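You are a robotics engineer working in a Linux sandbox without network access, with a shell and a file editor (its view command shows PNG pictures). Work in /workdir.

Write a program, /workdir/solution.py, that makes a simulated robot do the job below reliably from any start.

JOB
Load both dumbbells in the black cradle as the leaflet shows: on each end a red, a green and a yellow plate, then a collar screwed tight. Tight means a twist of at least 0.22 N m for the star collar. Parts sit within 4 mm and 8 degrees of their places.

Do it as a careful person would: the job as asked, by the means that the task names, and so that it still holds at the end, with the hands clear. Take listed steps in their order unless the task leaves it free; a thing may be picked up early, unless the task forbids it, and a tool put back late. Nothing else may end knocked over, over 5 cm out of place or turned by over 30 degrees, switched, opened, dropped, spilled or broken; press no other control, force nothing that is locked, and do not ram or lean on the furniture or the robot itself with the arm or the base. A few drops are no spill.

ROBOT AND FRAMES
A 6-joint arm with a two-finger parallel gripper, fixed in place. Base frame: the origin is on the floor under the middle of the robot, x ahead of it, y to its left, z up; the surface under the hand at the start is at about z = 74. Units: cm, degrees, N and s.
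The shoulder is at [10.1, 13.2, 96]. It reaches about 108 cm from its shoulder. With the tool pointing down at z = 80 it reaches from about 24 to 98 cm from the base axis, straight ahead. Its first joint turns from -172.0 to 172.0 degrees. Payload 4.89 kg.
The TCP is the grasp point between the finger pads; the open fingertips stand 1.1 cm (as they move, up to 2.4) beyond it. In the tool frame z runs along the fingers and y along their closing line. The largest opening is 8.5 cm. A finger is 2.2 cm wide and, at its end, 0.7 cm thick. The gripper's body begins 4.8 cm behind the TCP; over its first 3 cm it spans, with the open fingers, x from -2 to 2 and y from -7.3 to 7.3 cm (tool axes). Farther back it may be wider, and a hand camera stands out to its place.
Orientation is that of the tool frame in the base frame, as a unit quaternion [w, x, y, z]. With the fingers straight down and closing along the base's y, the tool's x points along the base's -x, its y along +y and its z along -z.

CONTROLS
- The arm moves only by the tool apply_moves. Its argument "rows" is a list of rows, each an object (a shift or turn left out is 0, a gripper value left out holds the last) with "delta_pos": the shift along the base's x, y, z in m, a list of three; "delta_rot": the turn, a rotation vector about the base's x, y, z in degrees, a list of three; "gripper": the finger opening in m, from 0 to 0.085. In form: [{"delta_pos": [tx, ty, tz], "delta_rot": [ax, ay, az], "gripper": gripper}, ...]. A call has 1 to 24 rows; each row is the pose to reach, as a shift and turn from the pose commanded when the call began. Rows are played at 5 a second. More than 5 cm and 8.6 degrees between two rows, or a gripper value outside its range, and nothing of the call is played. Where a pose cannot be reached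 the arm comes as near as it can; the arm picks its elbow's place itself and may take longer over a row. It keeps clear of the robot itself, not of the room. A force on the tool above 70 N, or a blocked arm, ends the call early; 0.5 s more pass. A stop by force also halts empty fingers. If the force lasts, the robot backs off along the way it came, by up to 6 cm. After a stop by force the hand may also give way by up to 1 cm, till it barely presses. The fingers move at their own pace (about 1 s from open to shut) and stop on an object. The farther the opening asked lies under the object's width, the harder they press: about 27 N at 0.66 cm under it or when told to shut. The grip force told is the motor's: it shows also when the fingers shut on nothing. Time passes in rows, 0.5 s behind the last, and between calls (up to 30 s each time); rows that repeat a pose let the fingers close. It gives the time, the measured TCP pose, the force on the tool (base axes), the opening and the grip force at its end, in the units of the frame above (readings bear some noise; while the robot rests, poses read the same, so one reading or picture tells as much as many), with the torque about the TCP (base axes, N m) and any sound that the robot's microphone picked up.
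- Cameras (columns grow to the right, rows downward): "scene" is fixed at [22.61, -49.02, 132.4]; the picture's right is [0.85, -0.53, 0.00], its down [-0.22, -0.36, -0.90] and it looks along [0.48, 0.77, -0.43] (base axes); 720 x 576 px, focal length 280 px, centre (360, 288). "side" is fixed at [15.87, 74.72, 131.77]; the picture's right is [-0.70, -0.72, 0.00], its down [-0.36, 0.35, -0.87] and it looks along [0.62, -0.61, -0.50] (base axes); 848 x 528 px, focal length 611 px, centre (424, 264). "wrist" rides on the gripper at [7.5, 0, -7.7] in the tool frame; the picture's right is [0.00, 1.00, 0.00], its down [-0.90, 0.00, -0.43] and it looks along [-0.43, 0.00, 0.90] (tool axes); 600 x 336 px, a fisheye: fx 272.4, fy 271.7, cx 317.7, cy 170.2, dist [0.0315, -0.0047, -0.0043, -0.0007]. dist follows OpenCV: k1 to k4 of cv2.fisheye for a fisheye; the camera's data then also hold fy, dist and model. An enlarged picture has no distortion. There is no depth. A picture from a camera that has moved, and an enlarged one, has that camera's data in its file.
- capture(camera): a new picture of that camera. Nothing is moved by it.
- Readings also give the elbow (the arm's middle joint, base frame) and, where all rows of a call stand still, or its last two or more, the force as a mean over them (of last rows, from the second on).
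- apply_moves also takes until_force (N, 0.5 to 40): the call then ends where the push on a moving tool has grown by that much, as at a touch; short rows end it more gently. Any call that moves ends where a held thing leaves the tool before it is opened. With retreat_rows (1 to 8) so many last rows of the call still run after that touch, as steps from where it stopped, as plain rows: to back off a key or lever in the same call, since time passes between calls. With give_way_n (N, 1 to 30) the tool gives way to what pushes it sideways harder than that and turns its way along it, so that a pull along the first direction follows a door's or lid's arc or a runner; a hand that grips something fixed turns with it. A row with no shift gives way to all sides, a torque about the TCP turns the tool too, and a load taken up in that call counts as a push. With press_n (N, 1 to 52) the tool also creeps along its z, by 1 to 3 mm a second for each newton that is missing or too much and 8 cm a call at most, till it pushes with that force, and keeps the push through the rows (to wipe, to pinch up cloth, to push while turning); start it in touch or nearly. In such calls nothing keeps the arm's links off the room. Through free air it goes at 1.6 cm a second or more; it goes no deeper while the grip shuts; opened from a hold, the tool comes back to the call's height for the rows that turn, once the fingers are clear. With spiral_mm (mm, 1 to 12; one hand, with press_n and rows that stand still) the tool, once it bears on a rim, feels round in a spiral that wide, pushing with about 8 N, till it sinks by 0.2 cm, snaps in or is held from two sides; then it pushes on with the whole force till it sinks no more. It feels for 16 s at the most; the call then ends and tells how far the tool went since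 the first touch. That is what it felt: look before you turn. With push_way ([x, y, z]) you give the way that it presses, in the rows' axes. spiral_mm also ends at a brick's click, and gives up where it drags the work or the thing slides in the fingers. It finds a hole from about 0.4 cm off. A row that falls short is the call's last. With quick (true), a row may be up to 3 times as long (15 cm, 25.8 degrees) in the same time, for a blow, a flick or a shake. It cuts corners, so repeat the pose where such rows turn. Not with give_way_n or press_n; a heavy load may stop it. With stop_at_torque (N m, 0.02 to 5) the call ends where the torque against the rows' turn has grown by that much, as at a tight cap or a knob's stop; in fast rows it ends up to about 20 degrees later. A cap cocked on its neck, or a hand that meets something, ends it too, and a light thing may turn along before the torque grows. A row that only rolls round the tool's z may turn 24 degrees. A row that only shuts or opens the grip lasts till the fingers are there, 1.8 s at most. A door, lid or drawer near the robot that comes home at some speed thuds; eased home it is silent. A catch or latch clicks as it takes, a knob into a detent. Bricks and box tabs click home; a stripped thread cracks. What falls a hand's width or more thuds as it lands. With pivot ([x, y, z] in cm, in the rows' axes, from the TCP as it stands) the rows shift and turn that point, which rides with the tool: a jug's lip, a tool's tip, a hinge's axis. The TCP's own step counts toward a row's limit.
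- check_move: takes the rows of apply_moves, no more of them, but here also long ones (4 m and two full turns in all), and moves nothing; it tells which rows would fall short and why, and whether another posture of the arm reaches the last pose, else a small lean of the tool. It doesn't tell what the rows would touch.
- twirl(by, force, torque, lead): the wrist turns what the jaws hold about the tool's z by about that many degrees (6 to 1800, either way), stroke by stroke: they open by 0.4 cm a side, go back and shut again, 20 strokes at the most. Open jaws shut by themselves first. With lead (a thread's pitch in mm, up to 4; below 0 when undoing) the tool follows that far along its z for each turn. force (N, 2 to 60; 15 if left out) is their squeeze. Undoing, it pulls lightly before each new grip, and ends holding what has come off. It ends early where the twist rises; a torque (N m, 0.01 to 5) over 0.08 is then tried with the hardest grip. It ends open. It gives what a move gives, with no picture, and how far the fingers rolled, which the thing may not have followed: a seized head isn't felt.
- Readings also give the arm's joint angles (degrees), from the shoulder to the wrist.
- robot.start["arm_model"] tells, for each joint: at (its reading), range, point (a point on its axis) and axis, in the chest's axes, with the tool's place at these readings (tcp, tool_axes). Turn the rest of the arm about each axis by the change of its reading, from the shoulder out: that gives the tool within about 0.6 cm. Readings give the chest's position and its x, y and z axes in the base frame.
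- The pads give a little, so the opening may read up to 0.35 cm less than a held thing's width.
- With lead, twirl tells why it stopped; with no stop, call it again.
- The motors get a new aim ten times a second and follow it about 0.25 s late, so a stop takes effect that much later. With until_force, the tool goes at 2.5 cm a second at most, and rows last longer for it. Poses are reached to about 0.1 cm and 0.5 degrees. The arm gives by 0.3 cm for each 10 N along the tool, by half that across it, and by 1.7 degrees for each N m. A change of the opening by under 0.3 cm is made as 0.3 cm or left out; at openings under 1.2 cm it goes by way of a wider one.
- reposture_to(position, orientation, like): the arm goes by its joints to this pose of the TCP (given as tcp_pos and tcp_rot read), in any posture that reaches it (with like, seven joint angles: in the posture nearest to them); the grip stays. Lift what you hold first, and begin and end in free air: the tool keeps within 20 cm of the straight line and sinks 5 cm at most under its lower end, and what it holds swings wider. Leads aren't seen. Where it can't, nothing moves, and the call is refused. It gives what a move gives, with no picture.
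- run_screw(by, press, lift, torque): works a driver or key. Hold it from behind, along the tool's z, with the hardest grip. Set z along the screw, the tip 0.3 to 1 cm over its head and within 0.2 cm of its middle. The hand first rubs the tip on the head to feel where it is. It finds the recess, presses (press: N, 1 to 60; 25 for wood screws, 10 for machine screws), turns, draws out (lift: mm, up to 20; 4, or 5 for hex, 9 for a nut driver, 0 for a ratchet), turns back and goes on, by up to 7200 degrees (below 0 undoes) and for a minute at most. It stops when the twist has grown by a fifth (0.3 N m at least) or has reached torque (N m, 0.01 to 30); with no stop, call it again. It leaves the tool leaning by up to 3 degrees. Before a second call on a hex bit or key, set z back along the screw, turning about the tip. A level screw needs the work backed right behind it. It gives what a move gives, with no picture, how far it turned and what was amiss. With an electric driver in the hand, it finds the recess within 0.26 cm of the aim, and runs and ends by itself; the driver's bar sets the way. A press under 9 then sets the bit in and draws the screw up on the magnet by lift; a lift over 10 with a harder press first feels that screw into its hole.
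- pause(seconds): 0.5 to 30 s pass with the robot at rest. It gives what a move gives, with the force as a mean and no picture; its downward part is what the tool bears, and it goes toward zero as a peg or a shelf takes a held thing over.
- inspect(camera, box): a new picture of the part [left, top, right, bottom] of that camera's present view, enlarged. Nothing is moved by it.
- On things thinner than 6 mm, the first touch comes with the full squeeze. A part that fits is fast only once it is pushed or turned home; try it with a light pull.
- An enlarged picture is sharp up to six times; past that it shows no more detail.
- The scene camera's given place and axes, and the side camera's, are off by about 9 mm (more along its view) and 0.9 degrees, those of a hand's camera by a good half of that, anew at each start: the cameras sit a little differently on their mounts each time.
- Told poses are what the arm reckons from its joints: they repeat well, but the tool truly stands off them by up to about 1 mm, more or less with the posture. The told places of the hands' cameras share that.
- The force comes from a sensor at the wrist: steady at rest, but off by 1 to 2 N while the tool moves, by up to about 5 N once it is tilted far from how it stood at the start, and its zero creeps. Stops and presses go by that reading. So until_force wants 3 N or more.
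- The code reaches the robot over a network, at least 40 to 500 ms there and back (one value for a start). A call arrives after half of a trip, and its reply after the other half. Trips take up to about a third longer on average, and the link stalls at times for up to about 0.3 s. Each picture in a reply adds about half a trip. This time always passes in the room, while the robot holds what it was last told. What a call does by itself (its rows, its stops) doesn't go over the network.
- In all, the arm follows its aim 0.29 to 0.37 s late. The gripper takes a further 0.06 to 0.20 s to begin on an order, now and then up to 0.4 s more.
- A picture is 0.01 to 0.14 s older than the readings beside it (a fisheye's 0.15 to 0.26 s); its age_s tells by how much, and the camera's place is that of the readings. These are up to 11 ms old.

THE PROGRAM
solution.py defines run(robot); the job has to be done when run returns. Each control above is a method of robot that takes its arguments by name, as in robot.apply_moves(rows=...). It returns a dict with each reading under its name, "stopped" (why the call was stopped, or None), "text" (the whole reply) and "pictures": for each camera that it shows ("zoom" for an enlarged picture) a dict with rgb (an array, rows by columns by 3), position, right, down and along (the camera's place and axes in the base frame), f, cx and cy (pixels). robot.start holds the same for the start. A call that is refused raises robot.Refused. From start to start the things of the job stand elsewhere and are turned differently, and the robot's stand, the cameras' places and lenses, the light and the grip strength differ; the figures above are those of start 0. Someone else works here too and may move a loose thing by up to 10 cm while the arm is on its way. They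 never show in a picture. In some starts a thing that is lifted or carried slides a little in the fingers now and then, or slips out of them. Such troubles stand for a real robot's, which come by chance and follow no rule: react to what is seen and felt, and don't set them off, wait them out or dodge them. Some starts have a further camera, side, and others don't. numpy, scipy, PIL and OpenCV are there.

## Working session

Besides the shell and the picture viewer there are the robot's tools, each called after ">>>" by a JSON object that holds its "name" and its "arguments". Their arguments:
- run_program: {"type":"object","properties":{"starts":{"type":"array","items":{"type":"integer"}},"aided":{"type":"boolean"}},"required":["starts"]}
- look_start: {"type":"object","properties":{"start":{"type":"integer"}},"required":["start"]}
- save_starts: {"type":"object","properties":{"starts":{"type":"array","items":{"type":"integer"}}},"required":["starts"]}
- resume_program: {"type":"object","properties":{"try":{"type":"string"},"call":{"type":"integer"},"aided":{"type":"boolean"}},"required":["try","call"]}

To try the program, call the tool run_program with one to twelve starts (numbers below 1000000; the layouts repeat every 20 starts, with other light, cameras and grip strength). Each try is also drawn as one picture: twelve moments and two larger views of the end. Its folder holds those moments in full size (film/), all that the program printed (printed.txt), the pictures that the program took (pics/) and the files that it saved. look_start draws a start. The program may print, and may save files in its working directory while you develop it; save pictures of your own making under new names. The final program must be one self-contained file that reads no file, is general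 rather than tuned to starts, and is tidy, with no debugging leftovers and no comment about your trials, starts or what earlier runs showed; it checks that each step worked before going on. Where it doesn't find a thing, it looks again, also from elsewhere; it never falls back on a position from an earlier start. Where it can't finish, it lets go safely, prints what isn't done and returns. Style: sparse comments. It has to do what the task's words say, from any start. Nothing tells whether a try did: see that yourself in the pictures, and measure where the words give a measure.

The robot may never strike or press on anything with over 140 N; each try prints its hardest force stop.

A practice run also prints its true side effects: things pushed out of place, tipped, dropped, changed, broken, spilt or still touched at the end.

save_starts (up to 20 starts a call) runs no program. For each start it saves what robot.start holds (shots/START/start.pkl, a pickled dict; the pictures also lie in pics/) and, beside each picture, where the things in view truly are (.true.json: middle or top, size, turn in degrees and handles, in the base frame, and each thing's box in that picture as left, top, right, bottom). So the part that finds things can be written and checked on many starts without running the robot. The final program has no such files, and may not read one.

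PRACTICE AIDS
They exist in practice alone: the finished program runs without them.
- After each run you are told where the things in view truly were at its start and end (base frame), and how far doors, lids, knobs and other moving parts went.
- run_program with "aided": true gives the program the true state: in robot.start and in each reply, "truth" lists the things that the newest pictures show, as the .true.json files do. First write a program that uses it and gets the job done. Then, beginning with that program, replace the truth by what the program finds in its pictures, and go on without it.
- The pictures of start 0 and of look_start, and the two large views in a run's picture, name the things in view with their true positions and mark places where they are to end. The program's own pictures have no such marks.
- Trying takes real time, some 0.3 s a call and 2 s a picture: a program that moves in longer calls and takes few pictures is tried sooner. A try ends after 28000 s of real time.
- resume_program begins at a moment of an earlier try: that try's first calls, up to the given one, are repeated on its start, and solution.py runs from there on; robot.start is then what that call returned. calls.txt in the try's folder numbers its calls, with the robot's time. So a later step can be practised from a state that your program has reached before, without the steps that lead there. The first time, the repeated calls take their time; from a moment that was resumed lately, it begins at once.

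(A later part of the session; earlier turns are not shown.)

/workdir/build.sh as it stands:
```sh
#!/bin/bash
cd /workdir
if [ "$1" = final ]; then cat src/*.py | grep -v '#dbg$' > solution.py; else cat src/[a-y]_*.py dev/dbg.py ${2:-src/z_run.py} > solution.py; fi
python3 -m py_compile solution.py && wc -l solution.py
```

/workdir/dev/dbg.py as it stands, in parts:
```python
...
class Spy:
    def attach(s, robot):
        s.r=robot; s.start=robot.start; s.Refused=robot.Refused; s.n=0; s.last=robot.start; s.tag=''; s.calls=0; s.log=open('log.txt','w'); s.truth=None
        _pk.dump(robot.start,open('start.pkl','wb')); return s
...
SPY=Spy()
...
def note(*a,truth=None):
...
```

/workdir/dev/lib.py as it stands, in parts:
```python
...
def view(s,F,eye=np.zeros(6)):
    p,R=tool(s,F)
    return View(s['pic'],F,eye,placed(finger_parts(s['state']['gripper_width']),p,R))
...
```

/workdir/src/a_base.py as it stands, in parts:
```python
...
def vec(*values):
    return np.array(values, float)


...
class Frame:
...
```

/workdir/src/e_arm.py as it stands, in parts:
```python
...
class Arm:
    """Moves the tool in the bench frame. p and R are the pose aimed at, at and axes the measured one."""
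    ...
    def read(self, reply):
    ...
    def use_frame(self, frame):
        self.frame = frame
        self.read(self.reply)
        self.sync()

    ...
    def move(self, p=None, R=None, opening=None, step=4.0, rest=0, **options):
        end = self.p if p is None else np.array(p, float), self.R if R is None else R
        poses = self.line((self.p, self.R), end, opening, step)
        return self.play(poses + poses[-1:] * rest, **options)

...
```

```bash
cd /workdir && cat src/g_bench.py src/h_job.py src/z_run.py dev/dbg.py
```

```text
# ---------------------------------------------------------------- what stands where

def look_pose(target, distance, yaw, tilt):
    R = hand(yaw, CAMERA_TILT - 11 - tilt)
    return target + distance * rot(Z, yaw) @ rot(Y, -tilt) @ Z - R @ CAMERA_AT, R


def distinct(spotted, apart):
    kept = []
    for item in sorted(spotted, key=lambda item: -item[0]):
        if all(np.linalg.norm(item[1] - other[1]) > apart for other in kept):
            kept.append(item)
    return kept


class Bench:
    """Looks at the bench and keeps track of the parts."""
    PLACES = [(-8, -29), (10, 0), (-14, 0), (-8, 29), (16, 30), (16, -30), (-2, 14), (-2, -14)]

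    def __init__(self, arm):
        self.arm, self.wood, self.leaflet, self.free = arm, None, None, None
        self.lying_bars, self.lying_collars, self.racked = [], [], []
        self.cradled, self.loaded, self.tight = [], {end: [] for end in ENDS}, []

    def look(self, target, distance, yaw=0, tilt=15, box=None):
        for more in range(0, 41, 8):
            p, R = look_pose(vec(*target), distance, yaw, tilt + more)
            if self.arm.joints(p, R) is not None:
                self.arm.travel(p, R, 8.5, min(SAFE_Z, p[2]), rest=2)
                return self.arm.view(box)
        raise Trouble('a place is out of sight')

    def rebase(self, views, shift, yaw):
        self.arm.use_frame(self.arm.frame.moved(shift, yaw))
        for view in views:
            view.rebase(shift, yaw)
            view.mount(self.arm.eye)

    def refine(self, views, reaches):
        shift, yaw, self.arm.eye, found = calibrate(views, self.arm.eye, reaches)
        self.rebase(views, shift, yaw)
        note('calibrated', self.arm.frame.origin, self.arm.frame.yaw, self.arm.eye, found)  #dbg
        if found < 0.6:
            raise Trouble('the cradle was not made out')

    def locate(self, pictures):
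        """Sets the bench frame and the camera's mounting, and takes stock."""
        arm = self.arm
        score, frame = find_bench(pictures)
        if score < 0.004:
            raise Trouble('the cradle and its racks were not seen')
        arm.use_frame(frame)
        views = [self.look((0, 0, 0), 45, box=WIDE_ZOOM)]
        x, y, z, yaw = rough_cradle(views[0])[1]
        self.rebase(views, (x, y, z), yaw)
        for yaw, tilt in ((90, 40), (70, 10), (0, 45), (-70, 10), (-90, 40)):
            views.append(self.look((0, 0, 5), 33, yaw, tilt, WIDE_ZOOM))
        self.refine(views, (36, 28, 20, 14, 9, 6, 4, 3, 2))
        wide = []
        for x, y in self.PLACES[:4]:
            wide.append(self.look((x, y, 0), 39))
            if y == 0:
                views.append(arm.view(WIDE_ZOOM))
        self.refine(views + wide, (5, 4, 3, 2, 2))
        self.wood = table_warmth(wide[2])
        score, foot, yaw = find_leaflet(wide[1], self.wood)
        self.leaflet = (foot, yaw) if score > 0.5 else (vec(15, 0, 0), 0)
        self.racked = [(plate, p) for view, side in ((wide[0], -1), (wide[3], 1))
                       for plate in PLATES for _, p in spot_plates(view, plate, side)]
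        self.take_stock(wide)

    def take_stock(self, views=()):
        """Finds the bars and collars that lie on the table, looking from more places while some are missing."""
        views, bars, collars = list(views), [], []
        want_bars, want_collars = 2 - len(self.cradled), 4 - len(self.tight)
        for k, (x, y) in enumerate(self.PLACES):
            if k >= len(views):
                if k >= 4 and len(bars) >= want_bars and len(collars) >= want_collars:
                    break
                views.append(self.look((x, y, 0), 39))
            collars = distinct(collars + spot_collars(views[k], self.wood), 4)
            bars = distinct(bars + spot_bars(views[k], self.wood), 10) if want_bars else []
        self.lying_bars = [(p, yaw) for _, p, yaw in bars[:want_bars]]
        self.lying_collars = [p for _, p in collars[:want_collars]]
        self.free = np.max([Plan(view, self.wood, 0).table for view in views], 0)
        note('stock', bars, collars, self.leaflet, [(a.colour, p[1]) for a, p in self.racked])  #dbg

    def room(self, without=None, finished=False):
        """The obstacles of now or of the time when the collars go on, but for the thing at one place."""
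        def other(p):
            return without is None or np.linalg.norm(p - without) > 2

        foot, yaw = self.leaflet
        board = np.array([(x, y, z) for x, z in ((0, 0), (13.5, 27), (20, 0)) for y in (-22, 22)])
        parts = cradle_parts() + placed([board], foot, rot(Z, yaw))
        parts += [box((RACK_X, side * 30.6, 2), (8, 27, 4)) for side in (-1, 1)]
        parts.append(box((0, -60, 2.5), (50, 30, 5)))
        parts += [lathe([(-0.9, 2.9), (0.9, 2.9)], 12) @ rot(X, 90) + p for p in self.lying_collars if other(p)]
        for x in (BAR_X, -BAR_X) if finished else self.cradled:
            parts += placed(bar_parts(), (x, 0, AXIS_Z))
        for (x, side), plates in self.loaded.items():
            parts += [plate_part(plate, 16) + (x, side * plate.seat, AXIS_Z) for plate in (PLATES if finished else plates)]
            if finished or (x, side) in self.tight:
                parts.append(lathe([(-0.9, 2.9), (0.9, 2.9)], 12) + (x, side * COLLAR_SEAT, AXIS_Z))
        if not finished:
            parts += [plate_part(plate, 16) + p for plate, p in self.racked if other(p)]
            for p, yaw in self.lying_bars:
                parts += placed(bar_parts(), p, rot(Z, yaw)) if other(p) else []
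        return Room(self.arm, parts)

    def free_spots(self):
        """Bare places on the front of the table, the roomiest first."""
        room = ndimage.distance_transform_edt(self.free > 0.5) * Plan.cell
        spots = [(min(room[i, j], 7.5) - 0.02 * abs(y) - 0.1 * abs(x + 16), vec(x, y, COLLAR_H / 2))
                 for i, x in list(enumerate(Plan.xs))[::4] for j, y in list(enumerate(Plan.ys))[::4]
                 if x < 0 and abs(y) < 40 and room[i, j] > 4.5
                 and all(np.hypot(x - p[0], y - p[1]) > 9 for p in self.lying_collars)]
        return [p for _, p in distinct(spots, 3)]

    def refind_collar(self, view, k):
        """Looks for collar k round its last place; gives its position and yaw, or None."""
        old, others = self.lying_collars[k], self.lying_collars[:k] + self.lying_collars[k + 1:]
        spots = [p for _, p in spot_collars(view, self.wood)
                 if np.linalg.norm(p - old) < 14 and all(np.linalg.norm(p - other) > 3 for other in others)]
        for p in sorted(spots, key=lambda p: np.linalg.norm(p - old)):
            p, yaw, found, clear = fit_collar(view, self.wood, p)
            note('collar', p, yaw, found, clear)  #dbg
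            if found > 0.4 and clear > 0.1:
                self.lying_collars[k] = p
                return p, yaw
        return None

    def refind_bar(self, view):
        """Looks for the next bar round its last place; gives its position and yaw, or None."""
        old = self.lying_bars[0][0]
        for _, p, yaw in distinct(spot_bars(view, self.wood), 10):
            if np.linalg.norm(p - old) < 14:
                p, yaw, found = fit_lying(view, self.wood, bar_shine(), p, yaw, (7, 5, 3, 2, 2))
                note('bar', p, yaw, found)  #dbg
                if found > 0.5:
                    self.lying_bars[0] = p, yaw
                    return p, yaw
        return None

    def bar_offset(self, x):
        """How far along the cradle the bar at x lies off its place, or None if it does not lie there."""
        view = self.look((x, 0, AXIS_Z), 22, tilt=8)
        best = 0.0, None
        for y in (0, 0.8, -0.8, 1.6, -1.6, 2.4, -2.4):
            p, yaw, found = fit_lying(view, self.wood, bar_shine(), vec(x, y, AXIS_Z), 0, (7, 5, 3, 2), cradle_parts())
            if found > best[0] and abs(p[0] - x) < 0.6 and abs(yaw) < 3:
                best = found, p[1]
            note('cradled', x, p, yaw, found)  #dbg
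        return best[1] if best[0] > 0.4 else None

    def stacks(self, side):
        """How far out each plate on this side sits, by bar and plate; None for one that is not there."""
        view, seen = self.look((0, side * 9.5, AXIS_Z), 30, tilt=12, box=WIDE_ZOOM), {}
        for x in (BAR_X, -BAR_X):
            for plate in self.loaded[x, side]:
                p = spot_on_bar(view, plate, x, side)
                p, _, found = fit_plate(view, plate, p, np.eye(3), [0.3, 0.5, 0.1, 2, 2], (8, 5, 3, 2))
                seen[x, plate] = side * p[1] if found > 0.4 else None
                note('stack', x, side, plate.colour, p, found)  #dbg
        return seen


# ---------------------------------------------------------------- the job

SEARCH = [np.zeros(3)] + [r * rot(Y, a) @ Z for r, first, apart in ((0.2, 0, 60), (0.4, 15, 30))
                          for a in range(first, 360, apart)]


def collar_hand(side, turn):
    """Tool axes for a collar on a bar's end: leaning outward, and turned about the bar toward the robot."""
    return rot(Y, -turn) @ hand(-90 * side, COLLAR_LEAN - 90)


def plate_hold(plate, R):
    """Centre of a plate in the tool frame, hanging straight under the middle of the pads."""
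    return vec(0, 0, 0.9) - (plate.tips + 1.5) * Z @ R


class Job:
    def __init__(self, robot):
        self.arm = Arm(robot)
        self.bench = Bench(self.arm)

    def attempt(self, name, step, *args):
        for _ in range(4):
            try:
                note('STEP', name, args)  #dbg
                return step(*args)
            except Trouble as trouble:
                reason = trouble
                note('TROUBLE', name, trouble)  #dbg
                self.let_go()
        raise Trouble(f'{name}: {reason}')

    def let_go(self):
        """Opens the fingers a little and rises clear."""
        arm = self.arm
        arm.sync()
        arm.grip(min(arm.opening + 1.0, 8.5))
        arm.move(arm.p - 4 * arm.R[:, 2], step=2)
        if arm.p[2] < SAFE_Z:
            arm.move(vec(*arm.p[:2], SAFE_Z), rest=1)
        arm.sync()

    def take(self, p, R, widths):
        """Goes down round a part and shuts the fingers on it."""
        arm = self.arm
        arm.go(R=R)
        push = arm.press(p, 9, 0.5)
        if np.linalg.norm(arm.p - p) > 0.3:
            raise Trouble('something is in the way of the fingers')
        arm.grip(0)
        note('take', push, arm.opening, arm.force)  #dbg
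        self.holding(widths)

    def holding(self, widths):
        if not widths[0] < self.arm.opening < widths[1]:
            raise Trouble('the part is not in the fingers')

    def slide_on(self, side, depth, enough):
        """Feels a held ring onto a bar's tip, trying round about while it meets the tip's face."""
        arm, start = self.arm, self.arm.p.copy()
        for offset in SEARCH:
            arm.go(start + offset)
            push = arm.press(start + offset - side * depth * Y, 5.5, 0.12)
            gone = side * (start[1] - arm.at[1])
            note('slide_on', offset, push, gone, enough, arm.force)  #dbg
            if gone > enough:
                return
            arm.go(arm.p + side * (gone - 0.2) * Y)
        raise Trouble('the bore did not find the bar')

    # ------------------------------------------------------------ bars

    def cradle_bar(self, x):
        arm, bench = self.arm, self.bench
        if not bench.lying_bars:
            bench.take_stock()
        if not bench.lying_bars:
            raise Trouble('no bar was found')
        p, yaw = bench.lying_bars[0]
        seen = bench.refind_bar(bench.look(p, 30, wrap(yaw, 180)))
        if seen is None:
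            bench.lying_bars = []
            raise Trouble('the bar is not where it was')
        p, yaw = seen
        grasp = best_grasp(bench.room(p), p, bar_options(yaw))
        if grasp is None:
            raise Trouble('no room to take the bar')
        note('grasp', grasp.p, split_yaw(grasp.R), grasp.opening, grasp.worth)  #dbg
        arm.travel(grasp.near, grasp.R, grasp.opening, rest=2)
        now, now_yaw, found = fit_lying(arm.view(), bench.wood, bar_shine(), p, yaw, (6, 4, 3, 2))
        note('bar again', now, now_yaw, found)  #dbg
        if found < 0.4 or np.linalg.norm(now - p) > 0.6:
            raise Trouble('the bar has been moved')
        self.take(grasp.p + now - p, grasp.R, BAR_WIDTHS)
        bench.lying_bars.pop(0)
        R = hand(90 * np.sign(split_yaw(grasp.R)[0]))
        arm.go(arm.p + 14 * Z, step=3)
        arm.go(vec(x, 0, AXIS_Z + 5) - R @ grasp.hold, R, step=3)
        for _ in range(3):
            seat = vec(x, 0, AXIS_Z) - R @ grasp.hold
            arm.go(seat + 2.2 * Z)
            push = arm.press(seat - 0.8 * Z, 5, 0.2)
            note('lowered', push, arm.at - seat, arm.force, arm.torque, truth=(arm, 'bar'))  #dbg
            self.holding(BAR_WIDTHS)
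            arm.grip(5.5)
            arm.go(arm.p + 7 * Z)
            offset = bench.bar_offset(x)
            if offset is None:
                break
            if abs(offset) < 0.42:
                bench.cradled.append(x)
                return
            arm.travel(seat + (0, offset, 5), R, 5.5)
            self.take(seat + (0, offset, 0.5), R, BAR_WIDTHS)
            arm.go(arm.p + 2 * Z)
        raise Trouble('the bar does not lie in the cradle')

    # ------------------------------------------------------------ plates

    def plan_plate(self, plate, centre, end):
        """The least tilt of the hand that serves both the rack and the bar."""
        room, seat = self.bench.room(centre), vec(end[0], end[1] * plate.release, AXIS_Z)
        before, best = vec(end[0], end[1] * 15.2, AXIS_Z), (-np.inf, None)
        for tilt in range(12, 43, 5):
            R = hand(0, -tilt)
            path = [centre, vec(*centre[:2], 13 + plate.radius), vec(*before[:2], 13 + plate.radius), before]
            path = [p - R @ plate_hold(plate, R) for p in path]
            body = room.clearance([path[-1], seat - R @ plate_hold(plate, R)], R, plate.thick + 0.7, 1.5)
            gap = min(room.clearance(path, R, 3.0), body, 0.5)
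            if gap > best[0] + 0.05:
                best = gap, R
        note('plate plan', centre, best[0], None if best[1] is None else split_yaw(best[1]))  #dbg
        return best[1]

    def fetch_plate(self, plate, end):
        arm, bench = self.arm, self.bench
        choices = [(np.sign(p[1]) != end[1], abs(p[1]), k) for k, (kind, p) in enumerate(bench.racked) if kind == plate]
        if not choices:
            raise Trouble(f'no {plate.colour} plate was found')
        k = min(choices)[-1]
        centre = bench.racked[k][1]
        R = self.plan_plate(plate, centre, end)
        if R is None:
            raise Trouble('the plate is out of reach')
        hold = plate_hold(plate, R)
        arm.travel(vec(*centre[:2], 12.5 + plate.radius - 3) - R @ hold, R, 3.0, 20, rest=2)
        now, axes, found = fit_plate(arm.view(), plate, centre, np.eye(3), [0.7, 0.7, 0.05, 3, 2], (9, 6, 4, 3, 2))
< truncated lines 315-318 >
...s not where it was')
        arm.go(now + (plate.radius - plate.tips + 1.5) * Z - R @ hold)
        self.take(now - R @ hold, R, (plate.thick - 0.4, plate.thick + 0.3))
        bench.racked.pop(k)
        arm.go(vec(*now[:2], 13 + plate.radius) - R @ hold, step=3)
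        return hold

    def load_plate(self, plate, end):
        arm, (x, side) = self.arm, end
        hold = self.fetch_plate(plate, end)
        start = BAR_HALF + 0.8 + plate.thick / 2
        goal, R = vec(x, side * start, AXIS_Z), arm.R
        if arm.p[1] * side < 0:
            arm.go(vec(*arm.p[:2], 17.5 + plate.radius) - (R @ hold)[2] * Z)
        arm.go(vec(*(goal + side * 0.6 * Y - R @ hold)[:2], arm.p[2]), step=3, rest=0)
        arm.go(goal + side * 0.6 * Y - R @ hold, step=3, rest=2)
        centre, axes, found = fit_plate(arm.view(PLATE_ZOOM), plate, arm.at + arm.axes @ hold, arm.axes,
                                        [1, 0.2, 1, 1, 1], (30, 20, 12, 8, 5, 3, 2))
        note('plate in hand', (centre - arm.at) @ arm.axes, hold, turn_between(arm.axes, axes), found, arm.force, truth=(arm, 'plate'))  #dbg
        self.holding((plate.thick - 0.4, plate.thick + 0.3))
        if found < 0.4:
            centre = arm.at + arm.axes @ hold
        arm.go(arm.p + goal - centre)
        y = arm.p[1]
        self.slide_on(side, 1.9, 1.45)
        limit = start - plate.release + (0.6 if plate is RED else 0)
        push = arm.press(vec(arm.p[0], y - side * limit, arm.p[2]), 11, 0.3)
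        reached = start - side * (y - arm.at[1])
        note('home', push, reached, arm.force, truth=(arm, 'plate'))  #dbg
        self.holding((plate.thick - 0.4, plate.thick + 0.3))
        if push > 3:
            arm.move(arm.p + side * push / 70 * Y)
        arm.grip(plate.thick + 0.7)
        arm.go(arm.p + (plate.radius - plate.tips + 2.5) * Z, step=2)
        self.bench.loaded[end].append(plate)

    def push_home(self, plate, end, force=11):
        """Pushes a plate along the bar with a fingertip on either side of the bar."""
        arm, (x, side) = self.arm, end
        for tilt in range(12, 45, 8):
            R = rot(Y, -tilt) @ hand(-90 * side, -30)
            origin = vec(x, 0, AXIS_Z) + rot(Y, -tilt) @ (0.4 * Z) - R @ (-1.1, 0, 2.3)
            start = origin + side * 14.3 * Y
            if arm.joints(vec(*start[:2], 21), R) is not None:
                break
        arm.travel(start, R, 3.2, 21)
        face = plate.seat + plate.thick / 2
        push = arm.press(origin + side * (face - 0.8) * Y, force, 0.3)
        note('pushed', push, side * (arm.at - origin)[1] - face, arm.force)  #dbg
        arm.go(vec(arm.p[0], start[1], arm.p[2]), step=2)

    def load_side(self, plate, side):
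        ends = [(BAR_X, side), (-BAR_X, side)]
        for end in ends:
            self.attempt(f'{plate.colour} plate', self.load_plate, plate, end)
        for end in ends[::-1] if plate is not RED else ():
            self.attempt(f'{plate.colour} plate', self.push_home, plate, end)
        self.bench.stacks(side)

    # ------------------------------------------------------------ collars

    def fetch_collar(self, k, options):
        """Takes collar k off the table; gives its centre in the tool frame."""
        arm, bench = self.arm, self.bench
        seen = bench.refind_collar(bench.look(bench.lying_collars[k], 30, tilt=8), k)
        if seen is None:
            bench.take_stock()
            raise Trouble('the collar is not where it was')
        p, yaw = seen
        grasp = best_grasp(bench.room(p), p, options(yaw))
        if grasp is None:
            raise Trouble('no room to take the collar')
        note('grasp', grasp.p, split_yaw(grasp.R), grasp.near - grasp.p, grasp.worth)  #dbg
        arm.travel(grasp.near, grasp.R, grasp.opening, rest=2)
        now, now_yaw, found, clear = fit_collar(arm.view(), bench.wood, p)
        note('collar again', now, now_yaw, found, clear)  #dbg
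        if found < 0.4 or np.linalg.norm(now - p) > 0.6 or abs(wrap(now_yaw - yaw, 60)) > 8:
            raise Trouble('the collar has been moved')
        self.take(grasp.p + now - p, grasp.R, COLLAR_WIDTHS)
        bench.lying_collars.pop(k)
        arm.go(grasp.near, step=2)
        return grasp.hold

    def fit_to_mount(self, p):
        """Whether a collar at p can be taken for mounting later, however it is turned."""
        room = self.bench.room(p, finished=True)
        grasps = (best_grasp(room, p, collar_options(yaw, [COLLAR_LEAN], range(30, 360, 60))) for yaw in (0, 20, 40))
        return all(grasp is not None and grasp.worth > 0.6 for grasp in grasps)

    def bring_out_collar(self, place):
        """Moves the collar nearest to a place to an open spot."""
        arm, bench = self.arm, self.bench
        if not bench.lying_collars:
            raise Trouble('no collar was found')
        k = int(np.argmin([np.linalg.norm(p - place) for p in bench.lying_collars]))
        spots = [p for p in bench.free_spots()[:8] if self.fit_to_mount(p)][:3]
        if not spots:
            raise Trouble('no open spot for the collar')
        hold = self.fetch_collar(k, lambda yaw: collar_options(yaw, (0, 15, -15, 30, -28, 45), range(0, 360, 30)))
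        swing, room = rot(Z, -split_yaw(arm.R)[0]) @ arm.R, bench.room()
        options = [(rot(Z, yaw) @ swing, hold, 7.0, Z, abs(yaw - split_yaw(arm.R)[0]) / 600) for yaw in range(-150, 151, 30)]
        for spot in spots:
            grasp = best_grasp(room, spot, options)
            if grasp is not None:
                arm.travel(grasp.p + 2 * Z, grasp.R, height=18)
                push = arm.press(grasp.p - 0.3 * Z, 4, 0.2)
                note('set down', spot, push, arm.at - grasp.p)  #dbg
                self.holding(COLLAR_WIDTHS)
                arm.grip(7.0)
                arm.go(grasp.near)
                bench.lying_collars.append(spot)
                return
        raise Trouble('no way to set the collar down')

    def turn_range(self, end):
        """From which turn of the hand about the bar to which there is room to tighten a collar."""
        (x, side), room, hold, runs = end, self.bench.room(finished=True), collar_hold(COLLAR_LEAN), [[]]
        for turn in np.arange(-30, 81, 2.5):
            R = collar_hand(side, turn)
            if room.clearance([vec(x, side * d, AXIS_Z) - R @ hold for d in (11.2, 15)], R, 7.0, 0.6) > 0.2:
                runs[-1].append(turn)
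            else:
                runs.append([])
        turns = max(runs, key=len)
        if len(turns) < 10:
            raise Trouble('the end of the bar is out of reach')
        low = max(turns[0], min(-10, turns[-1] - 75))
        return (low, min(turns[-1], low + 75))[::side]

    def mount_collar(self, end):
        arm, bench, (x, side) = self.arm, self.bench, end
        stack = bench.stacks(side)
        shift = stack[x, RED] - RED.seat
        if not bench.lying_collars:
            bench.take_stock()
        if not bench.lying_collars:
            raise Trouble('no collar was found')
        first, last = self.turn_range(end)
        k = int(np.argmax([side * p[1] for p in bench.lying_collars]))
        hold = self.fetch_collar(k, lambda yaw: collar_options(yaw, [COLLAR_LEAN], range(30, 360, 60), -90 * side))
        R, over = collar_hand(side, first), collar_hand(side, np.clip(25, *sorted((first, last))))
        goal = vec(x, side * (shift + BAR_HALF + 0.6 + COLLAR_H / 2), AXIS_Z)
        arm.travel(goal + side * 1.5 * Y - over @ hold, over)
        arm.go(goal - R @ hold, R, rest=2)
        centre = self.collar_in_hand(hold, end)
        hold = (centre - arm.at) @ arm.axes
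        arm.go(arm.p + goal - centre)
        self.holding(COLLAR_WIDTHS)
        self.slide_on(side, 2.0, 0.95)
        self.screw(end, hold, first, last, shift)
        bench.tight.append(end)
        arm.go(goal + side * Y - over @ hold, over, step=1)
        bench.stacks(side)

    def collar_in_hand(self, hold, end):
        arm, view = self.arm, self.arm.view(COLLAR_ZOOM)
        R, image = arm.axes @ rot(Y, 180 - COLLAR_LEAN) @ rot(Z, 90), 1 - surfaces(view, self.bench.wood)[0]

        def shape(v):
            return placed(collar_parts(), arm.at + arm.axes @ (v[0], v[1], v[2]), R @ rot(X, v[3]) @ rot(Z, v[4]))

        fit, found = fit_outline(shape, [*hold, 0, 0], [0.4, 0.1, 0.4, 5, 5], [view], [image], (20, 14, 9, 6, 4, 3), 0.2)
        note('collar in hand', fit, hold, found, truth=(arm, 'collar'))  #dbg
        return arm.at + arm.axes @ (fit[:3] if found > 0.4 else hold)

    def twist(self, centre):
        """Torque on the tool about the bar's axis."""
        return (self.arm.torque + np.cross((self.arm.at - centre) / 100, self.arm.force))[1]

    def screw(self, end, hold, first, last, shift):
        """Runs a collar that stands on the thread's start home, stroke by stroke, till it is tight."""
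        arm, (x, side) = self.arm, end
        centre = arm.p + arm.R @ hold
        axis, d, seat = centre * (1, 0, 1), side * centre[1], COLLAR_SEAT + shift

        def pose(turn, d, opening, sink=0.0):
            R = collar_hand(side, turn)
            return axis + (0, side * d, -sink) - R @ hold, R, opening

        def arc(a, b):
            return np.linspace(a, b, int(abs(b - a) / 7.6) + 2)[1:]

        def play(poses):
            if not arm.play(poses + poses[-1:] * 2):
                raise Trouble(arm.reply['stopped'])

        def stroke(begin, d, push):
            return [pose(t, max(d - PITCH * abs(t - begin) / 360, seat) - push, 0) for t in arc(begin, last)]

        note('screw', d, seat, axis, first, last)  #dbg
        play(stroke(first, d, 0.05))
        d -= PITCH * abs(last - first) / 360
        note('started', arm.force, arm.opening, truth=(arm, 'collar'))  #dbg
        play([pose(last, d + 0.45, 0)])  #dbg
        note('pulled', arm.force, arm.at - arm.p, truth=(arm, 'collar'))  #dbg
        d += 0.1
        play([pose(last, d, 0)])
        arm.grip(7.0)
        hold = collar_hold(COLLAR_LEAN)
        full = last - side * min(abs(last - first), 60)
        for count in range(80):
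            begin = full if count else last - side * 30
            if d > seat:
                play([pose(t, d, 7.0) for t in (*arc(last, begin), begin)] + [pose(begin, d, 0)] * 2 + stroke(begin, d, 0.12))
                d -= PITCH * abs(last - begin) / 360
                held, width, force = self.twist(axis), arm.opening, arm.force.copy()
                arm.grip(7.0)
                note('stroke', count, d, side * (held - self.twist(axis)), width, force - arm.force, truth=(arm, 'collar'))  #dbg
                if width < 4.5:
                    raise Trouble('the collar is not on the bar')
                continue
            turns, unloaded, torques = arc(begin, last), [], []
            for turn in turns[::-1]:
                play([pose(turn, seat, 7.0)])
                unloaded.insert(0, self.twist(axis))
            play([pose(begin, seat, 7.0)] * 2 + [pose(begin, seat, 0)])
            for turn, zero in zip(turns, unloaded):
                play([pose(turn, seat - 0.1, 0, 0.15)])
                torques.append(side * (self.twist(axis) - zero))
                note('   ', turn, torques[-1], arm.opening, arm.force, truth=(arm, 'collar'))  #dbg
                if len(torques) > 2 and min(torques[-3:]) > 0.28:
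                    arm.grip(7.0)
                    arm.view(COLLAR_ZOOM)  #dbg
                    return
            arm.grip(7.0)
            d -= PITCH * abs(last - begin) / 360
            if d < seat - 0.9:
                break
        raise Trouble('the collar does not come tight')

    # ------------------------------------------------------------ all of it

    def work(self, pictures):
        bench = self.bench
        bench.locate(pictures)
        for place in list(bench.lying_collars):
            if not self.fit_to_mount(place):
                self.attempt('collar', self.bring_out_collar, place)
        for x in (BAR_X, -BAR_X):
            self.attempt('bar', self.cradle_bar, x)
        for plate in PLATES:
            for side in (1, -1):
                self.load_side(plate, side)
        for end in ENDS:
            self.attempt('collar', self.mount_collar, end)
        self.arm.travel(vec(-18, 0, 30), DOWN, 8.5)


def run(robot):
    robot = SPY.attach(robot)  #dbg
    job = Job(robot)
    try:
        job.work(list(robot.start['pictures'].values()))
    except Trouble as trouble:
        job.let_go()
        print(f'Not done: {trouble}')
    else:
        print('Both dumbbells are loaded and their collars are tight.')
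    SPY.finish(job)  #dbg
import pickle as _pk, time as _time, traceback as _tb
class Spy:
    def attach(s, robot):
        s.r=robot; s.start=robot.start; s.Refused=robot.Refused; s.n=0; s.last=robot.start; s.tag=''; s.calls=0; s.log=open('log.txt','w'); s.truth=None
        _pk.dump(robot.start,open('start.pkl','wb')); return s
    def finish(s, job):
        note('END')
    def __getattr__(s,name):
        f=getattr(s.r,name)
        def g(**kw):
            r=f(**kw); s.calls+=1
            if r.get('pictures') and name in('capture','inspect'):
                d={k:v for k,v in r.items() if k!='text'}; d['state']={k:v for k,v in s.last.items() if k not in('pictures','text','arm_model')}; d['kw']=kw; d['call']=s.calls
                fr=[x for x in _tb.walk_stack(__import__("sys")._getframe())]; d['tag']='/'.join(x[0].f_code.co_name for x in fr[:5] if x[0].f_code.co_name not in('view','g','look'))
                arm=[x[0].f_locals['self'] for x in fr if type(x[0].f_locals.get('self')).__name__=='Arm']
                if arm: d['cal']=(arm[0].frame.origin,arm[0].frame.yaw,arm[0].eye)
                d['pictures']={k:dict(v,rgb=cv2.imencode('.png',v['rgb'])[1]) for k,v in r['pictures'].items()}
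                _pk.dump(d,open('shot_%03d.pkl'%s.n,'wb')); note('   shot',s.n,d['tag']); s.n+=1
            if 'truth' in r: s.truth=r['truth']
            if 'tcp_pos' in r: s.last=r
            st=r.get('stopped')
            if (st and 'until_force' not in kw) or r.get('sound') or (st and 'left' in st): note('   !!',st,'| sound:',r.get('sound'))
            return r
        return g
SPY=Spy()
def _f(v):
    if isinstance(v,(float,np.floating)): return '%.2f'%v
    if isinstance(v,np.ndarray): return '['+' '.join('%.2f'%x for x in v.ravel())+']'
    if isinstance(v,(list,tuple)): return '('+' '.join(_f(x) for x in v)+')'
    if isinstance(v,Plate): return v.colour
    return str(v)
def note(*a,truth=None):
    s=' '.join(_f(v) for v in a)
    if truth and SPY.truth:
        arm,name=truth
        T=[(np.linalg.norm(arm.frame.local(t['centre'])-arm.at),k) for k,t in enumerate(SPY.truth) if name in t['name']]
        if T and min(T)[0]<9:
            t=SPY.truth[min(T)[1]]; c=arm.frame.local(t['centre'])
            s+=' T bench %s tool %s yaw %s tilt %s'%(_f(c),_f((c-arm.at)@arm.axes),t['yaw'],t['tilt'])
    print('%4d %6.1f'%(SPY.calls,SPY.last.get('clock',0)),s,file=SPY.log,flush=True)
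```

```bash
cd /workdir && grep -n "def fetch_plate" -A 28 src/h_job.py | sed -n 10,24p; cat dev/lib.py; cat dev/ed.py; grep -v "shot\|cradled" runs/013_start5/log.txt | cut -c1-220
```

```text
144-            raise Trouble('the plate is out of reach')
145-        hold = plate_hold(plate, R)
146-        arm.travel(vec(*centre[:2], 12.5 + plate.radius - 3) - R @ hold, R, 3.0, 20, rest=2)
147-        now, axes, found = fit_plate(arm.view(), plate, centre, np.eye(3), [0.7, 0.7, 0.05, 3, 2], (9, 6, 4, 3, 2))
148-        note('racked', centre, now, turn_between(np.eye(3), axes), found)  #dbg
149-        if found < 0.4:
150-            bench.racked.pop(k)
151-            raise Trouble('the plate is not where it was')
152-        arm.go(now + (plate.radius - plate.tips + 1.5) * Z - R @ hold)
153-        self.take(now - R @ hold, R, (plate.thick - 0.4, plate.thick + 0.3))
154-        bench.racked.pop(k)
155-        arm.go(vec(*now[:2], 13 + plate.radius) - R @ hold, step=3)
156-        return hold
157-
158-    def load_plate(self, plate, end):
import glob,json,pickle,sys,time,os
for _f in sorted(glob.glob('/workdir/src/[a-y]_*.py')): exec(compile(open(_f).read(),_f,'exec'))
np.set_printoptions(precision=2,suppress=True,linewidth=170)
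def true_frame(i):
    T={}
    for f in glob.glob(f'/workdir/shots/{i%20}/pics/*.true.json'):
        for t in json.load(open(f))['things']: T[(t['name'],tuple(t['centre']))]=t
    P=np.array([t['centre'][:2] for t in T.values() if 'plate' in t['name']])
    m=P.mean(0); u=np.linalg.svd(P-m)[2][0]; u*=np.sign(u[1]); yaw=np.degrees(np.arctan2(-u[0],u[1]))
    return Frame([*(m-7.5*np.array([u[1],-u[0]])),74],yaw), list(T.values())
def mont(out,ims,cols,sc=1):
    ims=[cv2.resize(np.ascontiguousarray(i if i.ndim==3 else np.dstack([i]*3)),None,fx=sc,fy=sc,interpolation=cv2.INTER_AREA if sc<1 else cv2.INTER_CUBIC) for i in ims]
    ims=[i if i.dtype==np.uint8 else np.clip(i*255,0,255).astype(np.uint8) for i in ims]
    h=max(i.shape[0] for i in ims); w=max(i.shape[1] for i in ims); rows=-(-len(ims)//cols)
    M=np.zeros((rows*h,cols*w,3),np.uint8)
    for k,i in enumerate(ims): M[k//cols*h:k//cols*h+i.shape[0],k%cols*w:k%cols*w+i.shape[1]]=i
    cv2.imwrite(out,M[...,::-1])
def load(run):
    out=[]
    for f in sorted(glob.glob(f'/workdir/runs/{run}/shot_*.pkl')):
        d=pickle.load(open(f,'rb'))
        for v in d['pictures'].values(): v['rgb']=cv2.imdecode(v['rgb'],1)
        d['pic']=list(d['pictures'].values())[0]; d['zoom']='zoom' in d['pictures']; out.append(d)
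    return out
SURVEY=[1,2,3,5,6,8,9,10,11,12,14,15]
def tool(s,F):
    w,x,y,z=s['state']['tcp_rot']
    return F.local(s['state']['tcp_pos']),F.R.T@Rotation.from_quat([x,y,z,w]).as_matrix()
def view(s,F,eye=np.zeros(6)):
    p,R=tool(s,F)
    return View(s['pic'],F,eye,placed(finger_parts(s['state']['gripper_width']),p,R))
def draw(v,parts,cover=(),col=(255,0,255),img=None,sc=1):
    img=cv2.resize(v.rgb,None,fx=sc,fy=sc,interpolation=cv2.INTER_CUBIC) if img is None else img
    for p in outline(v,parts,cover,gap=3/sc)[4]:
        q=np.round((p+.5)*sc-.5).astype(int); img[q[1],q[0]]=col
    return img
def note(*a): pass
class Fake:
    def __init__(s,i): s.start=pickle.load(open(f'/workdir/shots/{i}/start.pkl','rb'))
def shot(run,n):
    d=pickle.load(open(f'/workdir/runs/{run}/shot_{n:03d}.pkl','rb'))
    for v in d['pictures'].values(): v['rgb']=cv2.imdecode(v['rgb'],1)
    if 'cal' not in d:
        l=[l for l in open(f'/workdir/runs/{run}/log.txt') if 'calibrated' in l][-1].replace('[','').replace(']','').split()[3:]; l=np.array(l,float); d['cal']=(l[:3],l[3],l[4:10])
    d['pic']=list(d['pictures'].values())[0]; F=Frame(*d['cal'][:2]); d['F']=F; d['view']=view(d,F,d['cal'][2]); d['at'],d['axes']=tool(d,F); return d
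def shots(run,tag):
    return [int(l.split()[3]) for l in open(f'/workdir/runs/{run}/log.txt') if ' shot ' in l and tag in l]
def wood_of(run): return table_warmth(shot(run,10)['view'])
def sub(p,a,b):
    p='/workdir/src/'+p; s=open(p).read(); assert s.count(a)>=1,(p,a); open(p,'w').write(s.replace(a,b))
def between(p,a,b,new):
    p='/workdir/src/'+p; s=open(p).read(); i=s.index(a); j=s.index(b,i) if b else len(s); open(p,'w').write(s[:i]+new+s[j:])
  12   25.4 calibrated [73.99 2.00 73.88] -0.10 [0.14 0.05 -0.57 -0.21 -0.15 -0.60] 0.98
  22   43.4 calibrated [73.99 2.00 73.88] -0.01 [0.12 0.03 -0.57 -0.23 -0.10 -0.69] 0.99
  22   43.4 stock ((0.97 [-11.50 29.75 2.10] 2.00) (0.91 [-19.25 -27.25 2.10] -2.00)) ((1.00 [-17.50 9.75 0.90]) (1.00 [-3.00 18.75 0.90]) (1.00 [-11.25 -13.25 0.90]) (0.98 [-8.00 -29.50 0.90])) ([16.75 -3.75 0.00] -4.00
  22   43.4 STEP bar (7.00)
  24   52.5 bar [-11.51 29.76 2.10] 2.67 0.90
  24   52.5 grasp [-11.51 29.76 2.85] (92.67 [0.00 0.00 0.00]) 5.50 1.50
  27   60.5 bar again [-11.61 29.78 2.10] 2.65 0.72
  30   70.3 take -0.07 2.77 [0.59 0.77 1.06]
  38   88.3 lowered 1.41 [-0.04 0.02 0.06] [-0.90 0.30 -4.50] [-0.11 0.05 -0.06] T bench [7.01 -0.00 10.62] tool [0.02 -0.05 0.69] yaw -13.0 tilt 90
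  43   98.4 STEP bar (-7.00)
  45  102.9 bar [-19.04 -27.38 2.10] 0.01 0.84
  45  102.9 grasp [-19.04 -27.38 2.85] (90.01 [0.00 0.00 0.00]) 5.50 1.50
  48  110.9 bar again [-19.18 -27.34 2.10] 0.35 0.64
  51  120.7 take 0.32 2.77 [0.52 0.37 0.85]
  59  138.4 lowered 0.70 [-0.01 -0.01 0.14] [-0.60 0.40 -5.20] [-0.12 0.01 -0.03] T bench [-6.99 -0.00 10.62] tool [-0.01 -0.02 0.77] yaw 32.0 tilt 90
  64  148.5 STEP red plate (red (7.00 1))
  64  148.5 plate plan [7.50 19.50 6.35] 0.50 (0.00 [0.00 -0.21 0.00])
  66  152.2 racked [7.50 19.50 6.35] [7.48 19.50 6.35] [0.12 -0.00 0.03] 0.87
  70  161.7 take -0.11 1.40 [0.52 0.91 0.69]
  74  168.0 plate in hand [0.90 0.01 5.03] [0.89 0.00 5.11] [-0.04 0.00 0.00] 1.00 [0.53 0.43 -6.88] T bench [7.01 15.20 10.62] tool [0.88 -0.05 5.01] yaw 114.0 tilt 90
  77  176.5 slide_on [0.00 0.00 0.00] 1.00 1.92 1.45 [0.03 1.88 -5.49]
  79  184.0 home 4.60 7.18 [-1.44 6.48 -5.46] T bench [7.01 7.20 10.52] tool [0.85 -0.04 5.03] yaw 98.0 tilt 91
  82  190.4 STEP red plate (red (-7.00 1))
  82  190.4 plate plan [7.50 37.25 6.35] 0.50 (0.00 [0.00 -0.21 0.00])
  84  193.9 racked [7.50 37.25 6.35] [7.51 37.07 6.35] [0.14 -0.00 0.22] 0.79
  88  203.4 take 0.18 1.40 [0.42 0.47 0.76]
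  92  211.5 plate in hand [0.90 -0.03 5.13] [0.89 0.00 5.11] [-0.08 -0.00 -0.01] 0.99 [0.29 0.55 -6.78] T bench [-6.99 15.20 10.52] tool [0.88 -0.03 5.10] yaw -100.0 tilt 90
  95  220.0 slide_on [0.00 0.00 0.00] 0.31 1.89 1.45 [-0.14 1.30 -6.24]
  96  225.6 home 8.10 7.15 [0.01 9.40 -5.06] T bench [-6.99 7.20 10.52] tool [0.86 -0.02 5.12] yaw 102.0 tilt 90
 102  235.6 stack 7.00 1 red [6.97 7.19 10.40] 0.82
 102  235.6 stack -7.00 1 red [-7.05 7.19 10.41] 0.93
 102  235.6 STEP red plate (red (7.00 -1))
 102  235.6 plate plan [7.50 -28.25 6.35] 0.50 (0.00 [0.00 -0.21 0.00])
 104  240.1 racked [7.50 -28.25 6.35] [7.52 -28.28 6.35] [0.01 0.00 -0.04] 0.97
 108  249.8 take -0.18 1.40 [0.35 1.03 0.47]
 112  256.9 plate in hand [0.96 -0.00 5.11] [0.89 0.00 5.11] [0.13 0.00 -0.01] 1.00 [0.37 0.85 -6.83] T bench [6.81 -15.20 10.62] tool [0.98 0.03 5.00] yaw 134.0 tilt 90
 115  265.4 slide_on [0.00 0.00 0.00] -0.10 1.88 1.45 [0.15 0.55 -6.66]
 120  277.8 home 2.15 7.69 [-0.60 -1.60 -7.00] T bench [7.11 -7.80 10.62] tool [0.91 -0.08 5.01] yaw -96.0 tilt 89
 122  282.0 STEP red plate (red (-7.00 -1))
 122  282.0 plate plan [7.50 -32.75 6.35] 0.50 (0.00 [0.00 -0.21 0.00])
 124  285.2 racked [7.50 -32.75 6.35] [7.51 -32.70 6.35] [-0.06 -0.00 -0.09] 1.00
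 128  294.7 take -0.03 1.40 [0.15 0.74 1.03]
 132  302.6 plate in hand [0.89 -0.02 5.09] [0.89 0.00 5.11] [0.03 0.00 -0.07] 0.97 [0.40 0.31 -6.86] T bench [-6.99 -15.20 10.62] tool [0.86 0.00 5.02] yaw 123.0 tilt 90
 135  311.0 slide_on [0.00 0.00 0.00] 1.19 1.89 1.45 [0.57 -0.98 -5.90]
 139  322.0 home 10.46 7.40 [-0.37 -11.44 -6.09] T bench [-6.99 -7.60 10.62] tool [0.88 -0.12 5.07] yaw -89.0 tilt 88
 145  331.7 stack 7.00 -1 red [6.97 -7.72 10.40] 0.88
 145  331.7 stack -7.00 -1 red [-7.06 -7.48 10.41] 0.91
 145  331.7 STEP green plate (green (7.00 1))
 145  331.7 plate plan [7.50 28.25 5.55] 0.50 (0.00 [0.00 -0.21 0.00])
 147  336.2 racked [7.50 28.25 5.55] [7.48 28.27 5.55] [0.33 0.00 -0.09] 0.62
 151  345.7 take 0.04 1.33 [0.21 0.10 0.55]
 152  347.7    !! stopped in row 5: the held thing left the tool; the commanded pose is now the measured one | sound: None
 152  347.7 TROUBLE green plate stopped in row 5: the held thing left the tool; the commanded pose is now the measured one
 154  351.8 STEP green plate (green (7.00 1))
 154  351.8 plate plan [7.50 41.50 5.55] 0.50 (0.00 [0.00 -0.21 0.00])
 156  354.5 racked [7.50 41.50 5.55] [7.45 41.46 5.55] [0.17 -0.00 0.25] 0.74
 160  363.7 take -0.41 1.33 [0.10 0.60 0.81]
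 164  371.6 plate in hand [0.87 -0.00 4.60] [0.81 0.00 4.71] [-0.05 -0.00 -0.04] 1.00 [0.32 0.32 -4.42] T bench [7.01 15.10 10.62] tool [0.80 0.04 4.61] yaw -101.0 tilt 90
 167  380.1 slide_on [0.00 0.00 0.00] 0.11 1.87 1.45 [-0.17 0.85 -3.79]
 168  383.1 home -0.54 10.95 [-0.20 0.31 -4.64] T bench [7.11 10.90 10.62] tool [0.73 -0.04 4.56] yaw -105.0 tilt 90
 170  387.4 STEP green plate (green (-7.00 1))
 170  387.4 plate plan [7.50 -23.75 5.55] 0.50 (0.00 [0.00 -0.21 0.00])
 172  391.2 racked [7.50 -23.75 5.55] [7.46 -23.85 5.55] [0.28 -0.00 0.02] 0.85
 176  400.7 take -0.03 1.29 [0.25 -0.54 0.74]
 181  411.6 plate in hand [0.80 0.01 4.61] [0.81 0.00 4.71] [-0.36 0.00 0.05] 1.00 [0.38 0.15 -4.19] T bench [-6.99 15.10 10.62] tool [0.73 -0.03 4.63] yaw -99.0 tilt 90
 187  425.5 slide_on [0.00 0.00 0.00] 1.95 1.81 1.45 [-2.06 2.38 -0.54]
 189  429.9 home 0.07 11.12 [-1.80 2.45 -2.11] T bench [-6.99 11.10 10.52] tool [0.79 -0.08 4.66] yaw 164.0 tilt 90
 191  434.2 STEP green plate (green (-7.00 1))
 198  452.0 pushed 1.60 -0.01 [2.10 1.30 0.70]
 199  454.0 STEP green plate (green (7.00 1))
 203  465.4 pushed 30.93 0.14 [13.90 31.20 3.70]
 207  473.9 stack 7.00 1 red [6.98 7.12 10.40] 0.77
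 207  473.9 stack 7.00 1 green [7.04 8.75 10.40] 0.97
 207  473.9 stack -7.00 1 red [-7.06 7.27 10.40] 0.82
 207  473.9 stack -7.00 1 green [-7.04 8.91 10.40] 0.90
 207  473.9 STEP green plate (green (7.00 -1))
 207  473.9 plate plan [7.50 -37.25 5.55] 0.50 (0.00 [0.00 -0.21 0.00])
 209  478.9 racked [7.50 -37.25 5.55] [7.50 -37.06 5.55] [-0.03 -0.00 -0.25] 0.81
 213  488.4 take 0.38 1.33 [0.16 -0.16 0.76]
 217  496.1 plate in hand [0.77 -0.01 4.66] [0.81 0.00 4.71] [-0.15 0.00 0.12] 0.98 [0.40 0.14 -4.12] T bench [7.11 -15.20 10.52] tool [0.72 0.02 4.62] yaw -120.0 tilt 90
 220  504.6 slide_on [0.00 0.00 0.00] 0.11 1.97 1.45 [0.43 -0.13 -4.18]
 221  507.6 home 0.02 10.97 [0.51 -0.15 -4.35] T bench [7.11 -11.00 10.62] tool [0.65 -0.03 4.62] yaw -124.0 tilt 90
 223  511.9 STEP green plate (green (-7.00 -1))
 223  511.9 TROUBLE green plate no green plate was found
 225  515.8 STEP green plate (green (-7.00 -1))
 225  515.8 TROUBLE green plate no green plate was found
 227  519.9 STEP green plate (green (-7.00 -1))
 227  519.9 TROUBLE green plate no green plate was found
 229  523.9 STEP green plate (green (-7.00 -1))
 229  523.9 TROUBLE green plate no green plate was found
 233  531.7 END
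```

```bash
cd /workdir && grep -v "shot\|cradled" runs/013_start9/log.txt | cut -c1-220; ls runs/013_start9 | head -30; cat runs/013_start9/calls.txt | tail -12 | cut -c1-300; nproc; free -g
```

```text
  12   24.9 calibrated [84.18 7.13 74.01] 0.03 [-0.03 0.00 0.01 0.13 0.45 0.10] 0.98
  22   41.5 calibrated [84.19 7.13 74.01] 0.09 [-0.05 0.01 0.01 0.15 0.50 0.06] 0.98
  22   41.5 stock ((0.93 [-9.50 -23.00 2.10] -14.00) (0.91 [-17.00 26.00 2.10] -6.00)) ((1.00 [-17.25 7.25 0.90]) (1.00 [18.25 -11.00 0.90]) (1.00 [-1.00 11.25 0.90]) (0.71 [-21.75 -22.50 0.90])) ([25.00 -7.00 0.00] 2.00
  22   41.5 STEP collar ([18.25 -11.00 0.90])
  24   55.4 collar [18.49 -11.01 0.90] -23.24 0.64 0.29
  24   55.4 grasp [18.14 -11.05 2.52] (6.76 [0.00 -0.49 0.00]) [0.00 0.00 9.00] 1.30
  28   63.4 collar again [18.22 -11.04 0.90] -21.74 0.48 0.22
  34   76.8 TROUBLE collar something is in the way of the fingers
  37   83.0 STEP collar ([18.25 -11.00 0.90])
  39   88.7 collar [16.93 -4.27 0.90] -24.91 0.74 0.27
  39   88.7 TROUBLE collar no room to take the collar
  41   96.4 STEP collar ([18.25 -11.00 0.90])
  43  102.4 collar [17.11 -4.28 0.90] -23.90 0.71 0.28
  43  102.4 TROUBLE collar no room to take the collar
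  45  110.3 STEP collar ([18.25 -11.00 0.90])
  47  115.3 collar [17.11 -4.28 0.90] -23.46 0.73 0.27
  47  115.3 TROUBLE collar no room to take the collar
  51  126.7 END
calls.txt
film
film.png
log.txt
pics
printed.txt
shot_000.pkl
shot_001.pkl
shot_002.pkl
shot_003.pkl
shot_004.pkl
shot_005.pkl
shot_006.pkl
shot_007.pkl
shot_008.pkl
shot_009.pkl
shot_010.pkl
shot_011.pkl
shot_012.pkl
shot_013.pkl
shot_014.pkl
shot_015.pkl
shot_016.pkl
solution.py
start.pkl
40 94.6 s apply_moves
41 96.4 s apply_moves
42 102.4 s apply_moves
43 102.6 s capture
44 108.5 s apply_moves
45 110.3 s apply_moves
46 115.3 s apply_moves
47 115.6 s capture
48 121.6 s apply_moves
49 123.3 s apply_moves
50 125.0 s apply_moves
51 126.7 s apply_moves
2
               total        used        free      shared  buff/cache   available
Mem:               3           0           3           0           0           3
Swap:              0           0           0
```

View /workdir/start0/pics/000_side.png

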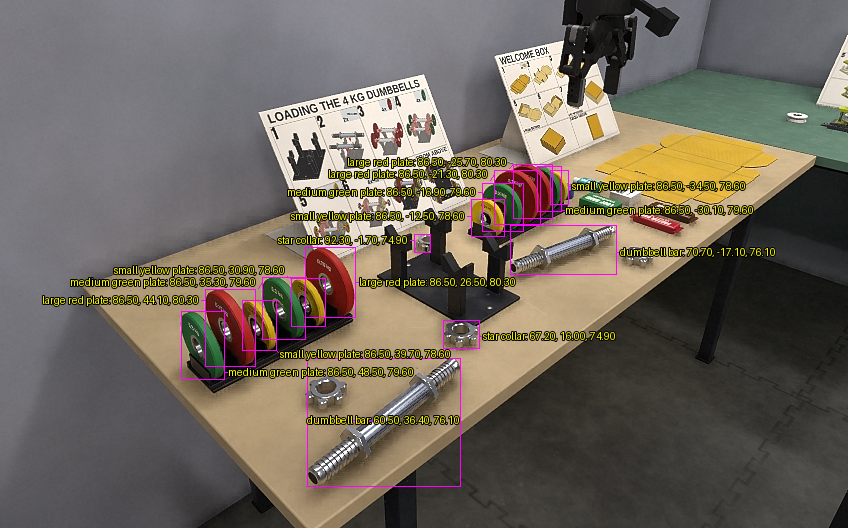

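```bash
cd /workdir && python3 - <<'E'
s=open('dev/dbg.py').read()
s=s.replace("s.truth=None\n","s.truth=None; s.rep=open('replies.txt','w'); s.pos={}\n")
s=s.replace("            if 'truth' in r: s.truth=r['truth']\n","""            if 'truth' in r:
                s.truth=r['truth']
            print(s.calls,name,{k:(len(v) if k=='rows' else v) for k,v in kw.items()},'t',r.get('clock'),'p',r.get('tcp_pos'),'F',r.get('wrist_force'),r.get('mean force'),'T',r.get('ft_torque'),'w',r.get('gripper_width'),'|',r.get('stopped'),'|',r.get('sound'),file=s.rep,flush=True)
            if 'truth' in r and 'tcp_pos' in r:
                near=sorted((np.linalg.norm(np.subtract(t['centre'],r['tcp_pos'])),k) for k,t in enumerate(r['truth']) if any(w in t['name'] for w in('plate','collar','bar')))
                if near and near[0][0]<25: t=r['truth'][near[0][1]]; print('      near',t['name'],t['centre'],t['yaw'],t['tilt'],file=s.rep,flush=True)
""")
open('dev/dbg.py','w').write(s)
E
cat > dev/ex9.py <<'E'
def run(robot):
    robot=SPY.attach(robot)
    arm=Arm(robot); arm.use_frame(Frame([84.19,7.13,74.01],0.09))
    p=vec(17.87,-11.08,2.52)
    for k in range(9):
        q=arm.p+(p-arm.p)/(9-k)
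        arm.move(q,step=0.5,rest=2)
        note(arm.at,arm.force,arm.reply['text'].replace('\n',' ')[:300],truth=(arm,'collar'))
        if k in (3,6): arm.view()
E
./build.sh dbg dev/ex9.py; sed -n 26,36p runs/013_start9/calls.txt
```

```text
1400 solution.py
26 61.1 s apply_moves
27 63.4 s apply_moves
28 63.7 s capture
29 65.2 s apply_moves
30 70.1 s apply_moves
31 71.9 s apply_moves
32 73.6 s apply_moves
33 75.2 s apply_moves
34 76.8 s apply_moves
35 78.9 s apply_moves
36 80.6 s apply_moves
```

>>> {"name": "resume_program", "arguments": {"try": "013_start9", "call": 28, "aided": true}}

```text
start 9: the program ran to its end; ended at 84 s after 11 calls; force stops 0; side effects: db collar is still touched; picture: runs/014_start9/film.png
truly, at the start (base frame, cm): dumbbell bar middle [67.1, 33.1, 76.1], turned 176.0 degrees; large red plate middle [91.5, 44.1, 80.3], turned 0.0 degrees; medium green plate middle [91.5, 48.5, 79.6], turned 0.0 degrees; small yellow plate middle [91.5, 39.7, 78.6], turned 0.0 degrees; large red plate middle [91.5, 26.5, 80.3], turned 0.0 degrees; medium green plate middle [91.5, 35.3, 79.6], turned 0.0 degrees; small yellow plate middle [91.5, 30.9, 78.6], turned 0.0 degrees; dumbbell bar middle [74.3, -16.3, 76.1], turned 72.0 degrees; large red plate middle [91.5, -21.3, 80.3], turned 0.0 degrees; medium green plate middle [91.5, -16.9, 79.6], turned 0.0 degrees; small yellow plate middle [91.5, -12.5, 78.6], turned 0.0 degrees; large red plate middle [91.5, -25.7, 80.3], turned 0.0 degrees; medium green plate middle [91.5, -30.1, 79.6], turned 0.0 degrees; small yellow plate middle [91.5, -34.5, 78.6], turned 0.0 degrees; star collar middle [102.3, -3.9, 74.9], turned -83.0 degrees; star collar middle [82.9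, 18.3, 74.9], turned -177.0 degrees
truly, at the end (base frame, cm): dumbbell bar middle [67.1, 33.1, 76.1], turned 176.0 degrees; large red plate middle [91.5, 44.1, 80.3], turned 0.0 degrees; medium green plate middle [91.5, 48.5, 79.6], turned 0.0 degrees; small yellow plate middle [91.5, 39.7, 78.6], turned 0.0 degrees; large red plate middle [91.5, 26.5, 80.3], turned 0.0 degrees; medium green plate middle [91.5, 35.3, 79.6], turned 0.0 degrees; small yellow plate middle [91.5, 30.9, 78.6], turned 0.0 degrees; dumbbell bar middle [74.3, -16.3, 76.1], turned 72.0 degrees; large red plate middle [91.5, -21.3, 80.3], turned 0.0 degrees; medium green plate middle [91.5, -16.9, 79.6], turned 0.0 degrees; small yellow plate middle [91.5, -12.5, 78.6], turned 0.0 degrees; large red plate middle [91.5, -25.7, 80.3], turned 0.0 degrees; medium green plate middle [91.5, -30.1, 79.6], turned 0.0 degrees; small yellow plate middle [91.5, -34.5, 78.6], turned 0.0 degrees; star collar middle [101.1, 1.7, 75.5], turned -83.0 degrees; star collar middle [82.9, 18.3, 74.9], turned -177.0 degrees
```

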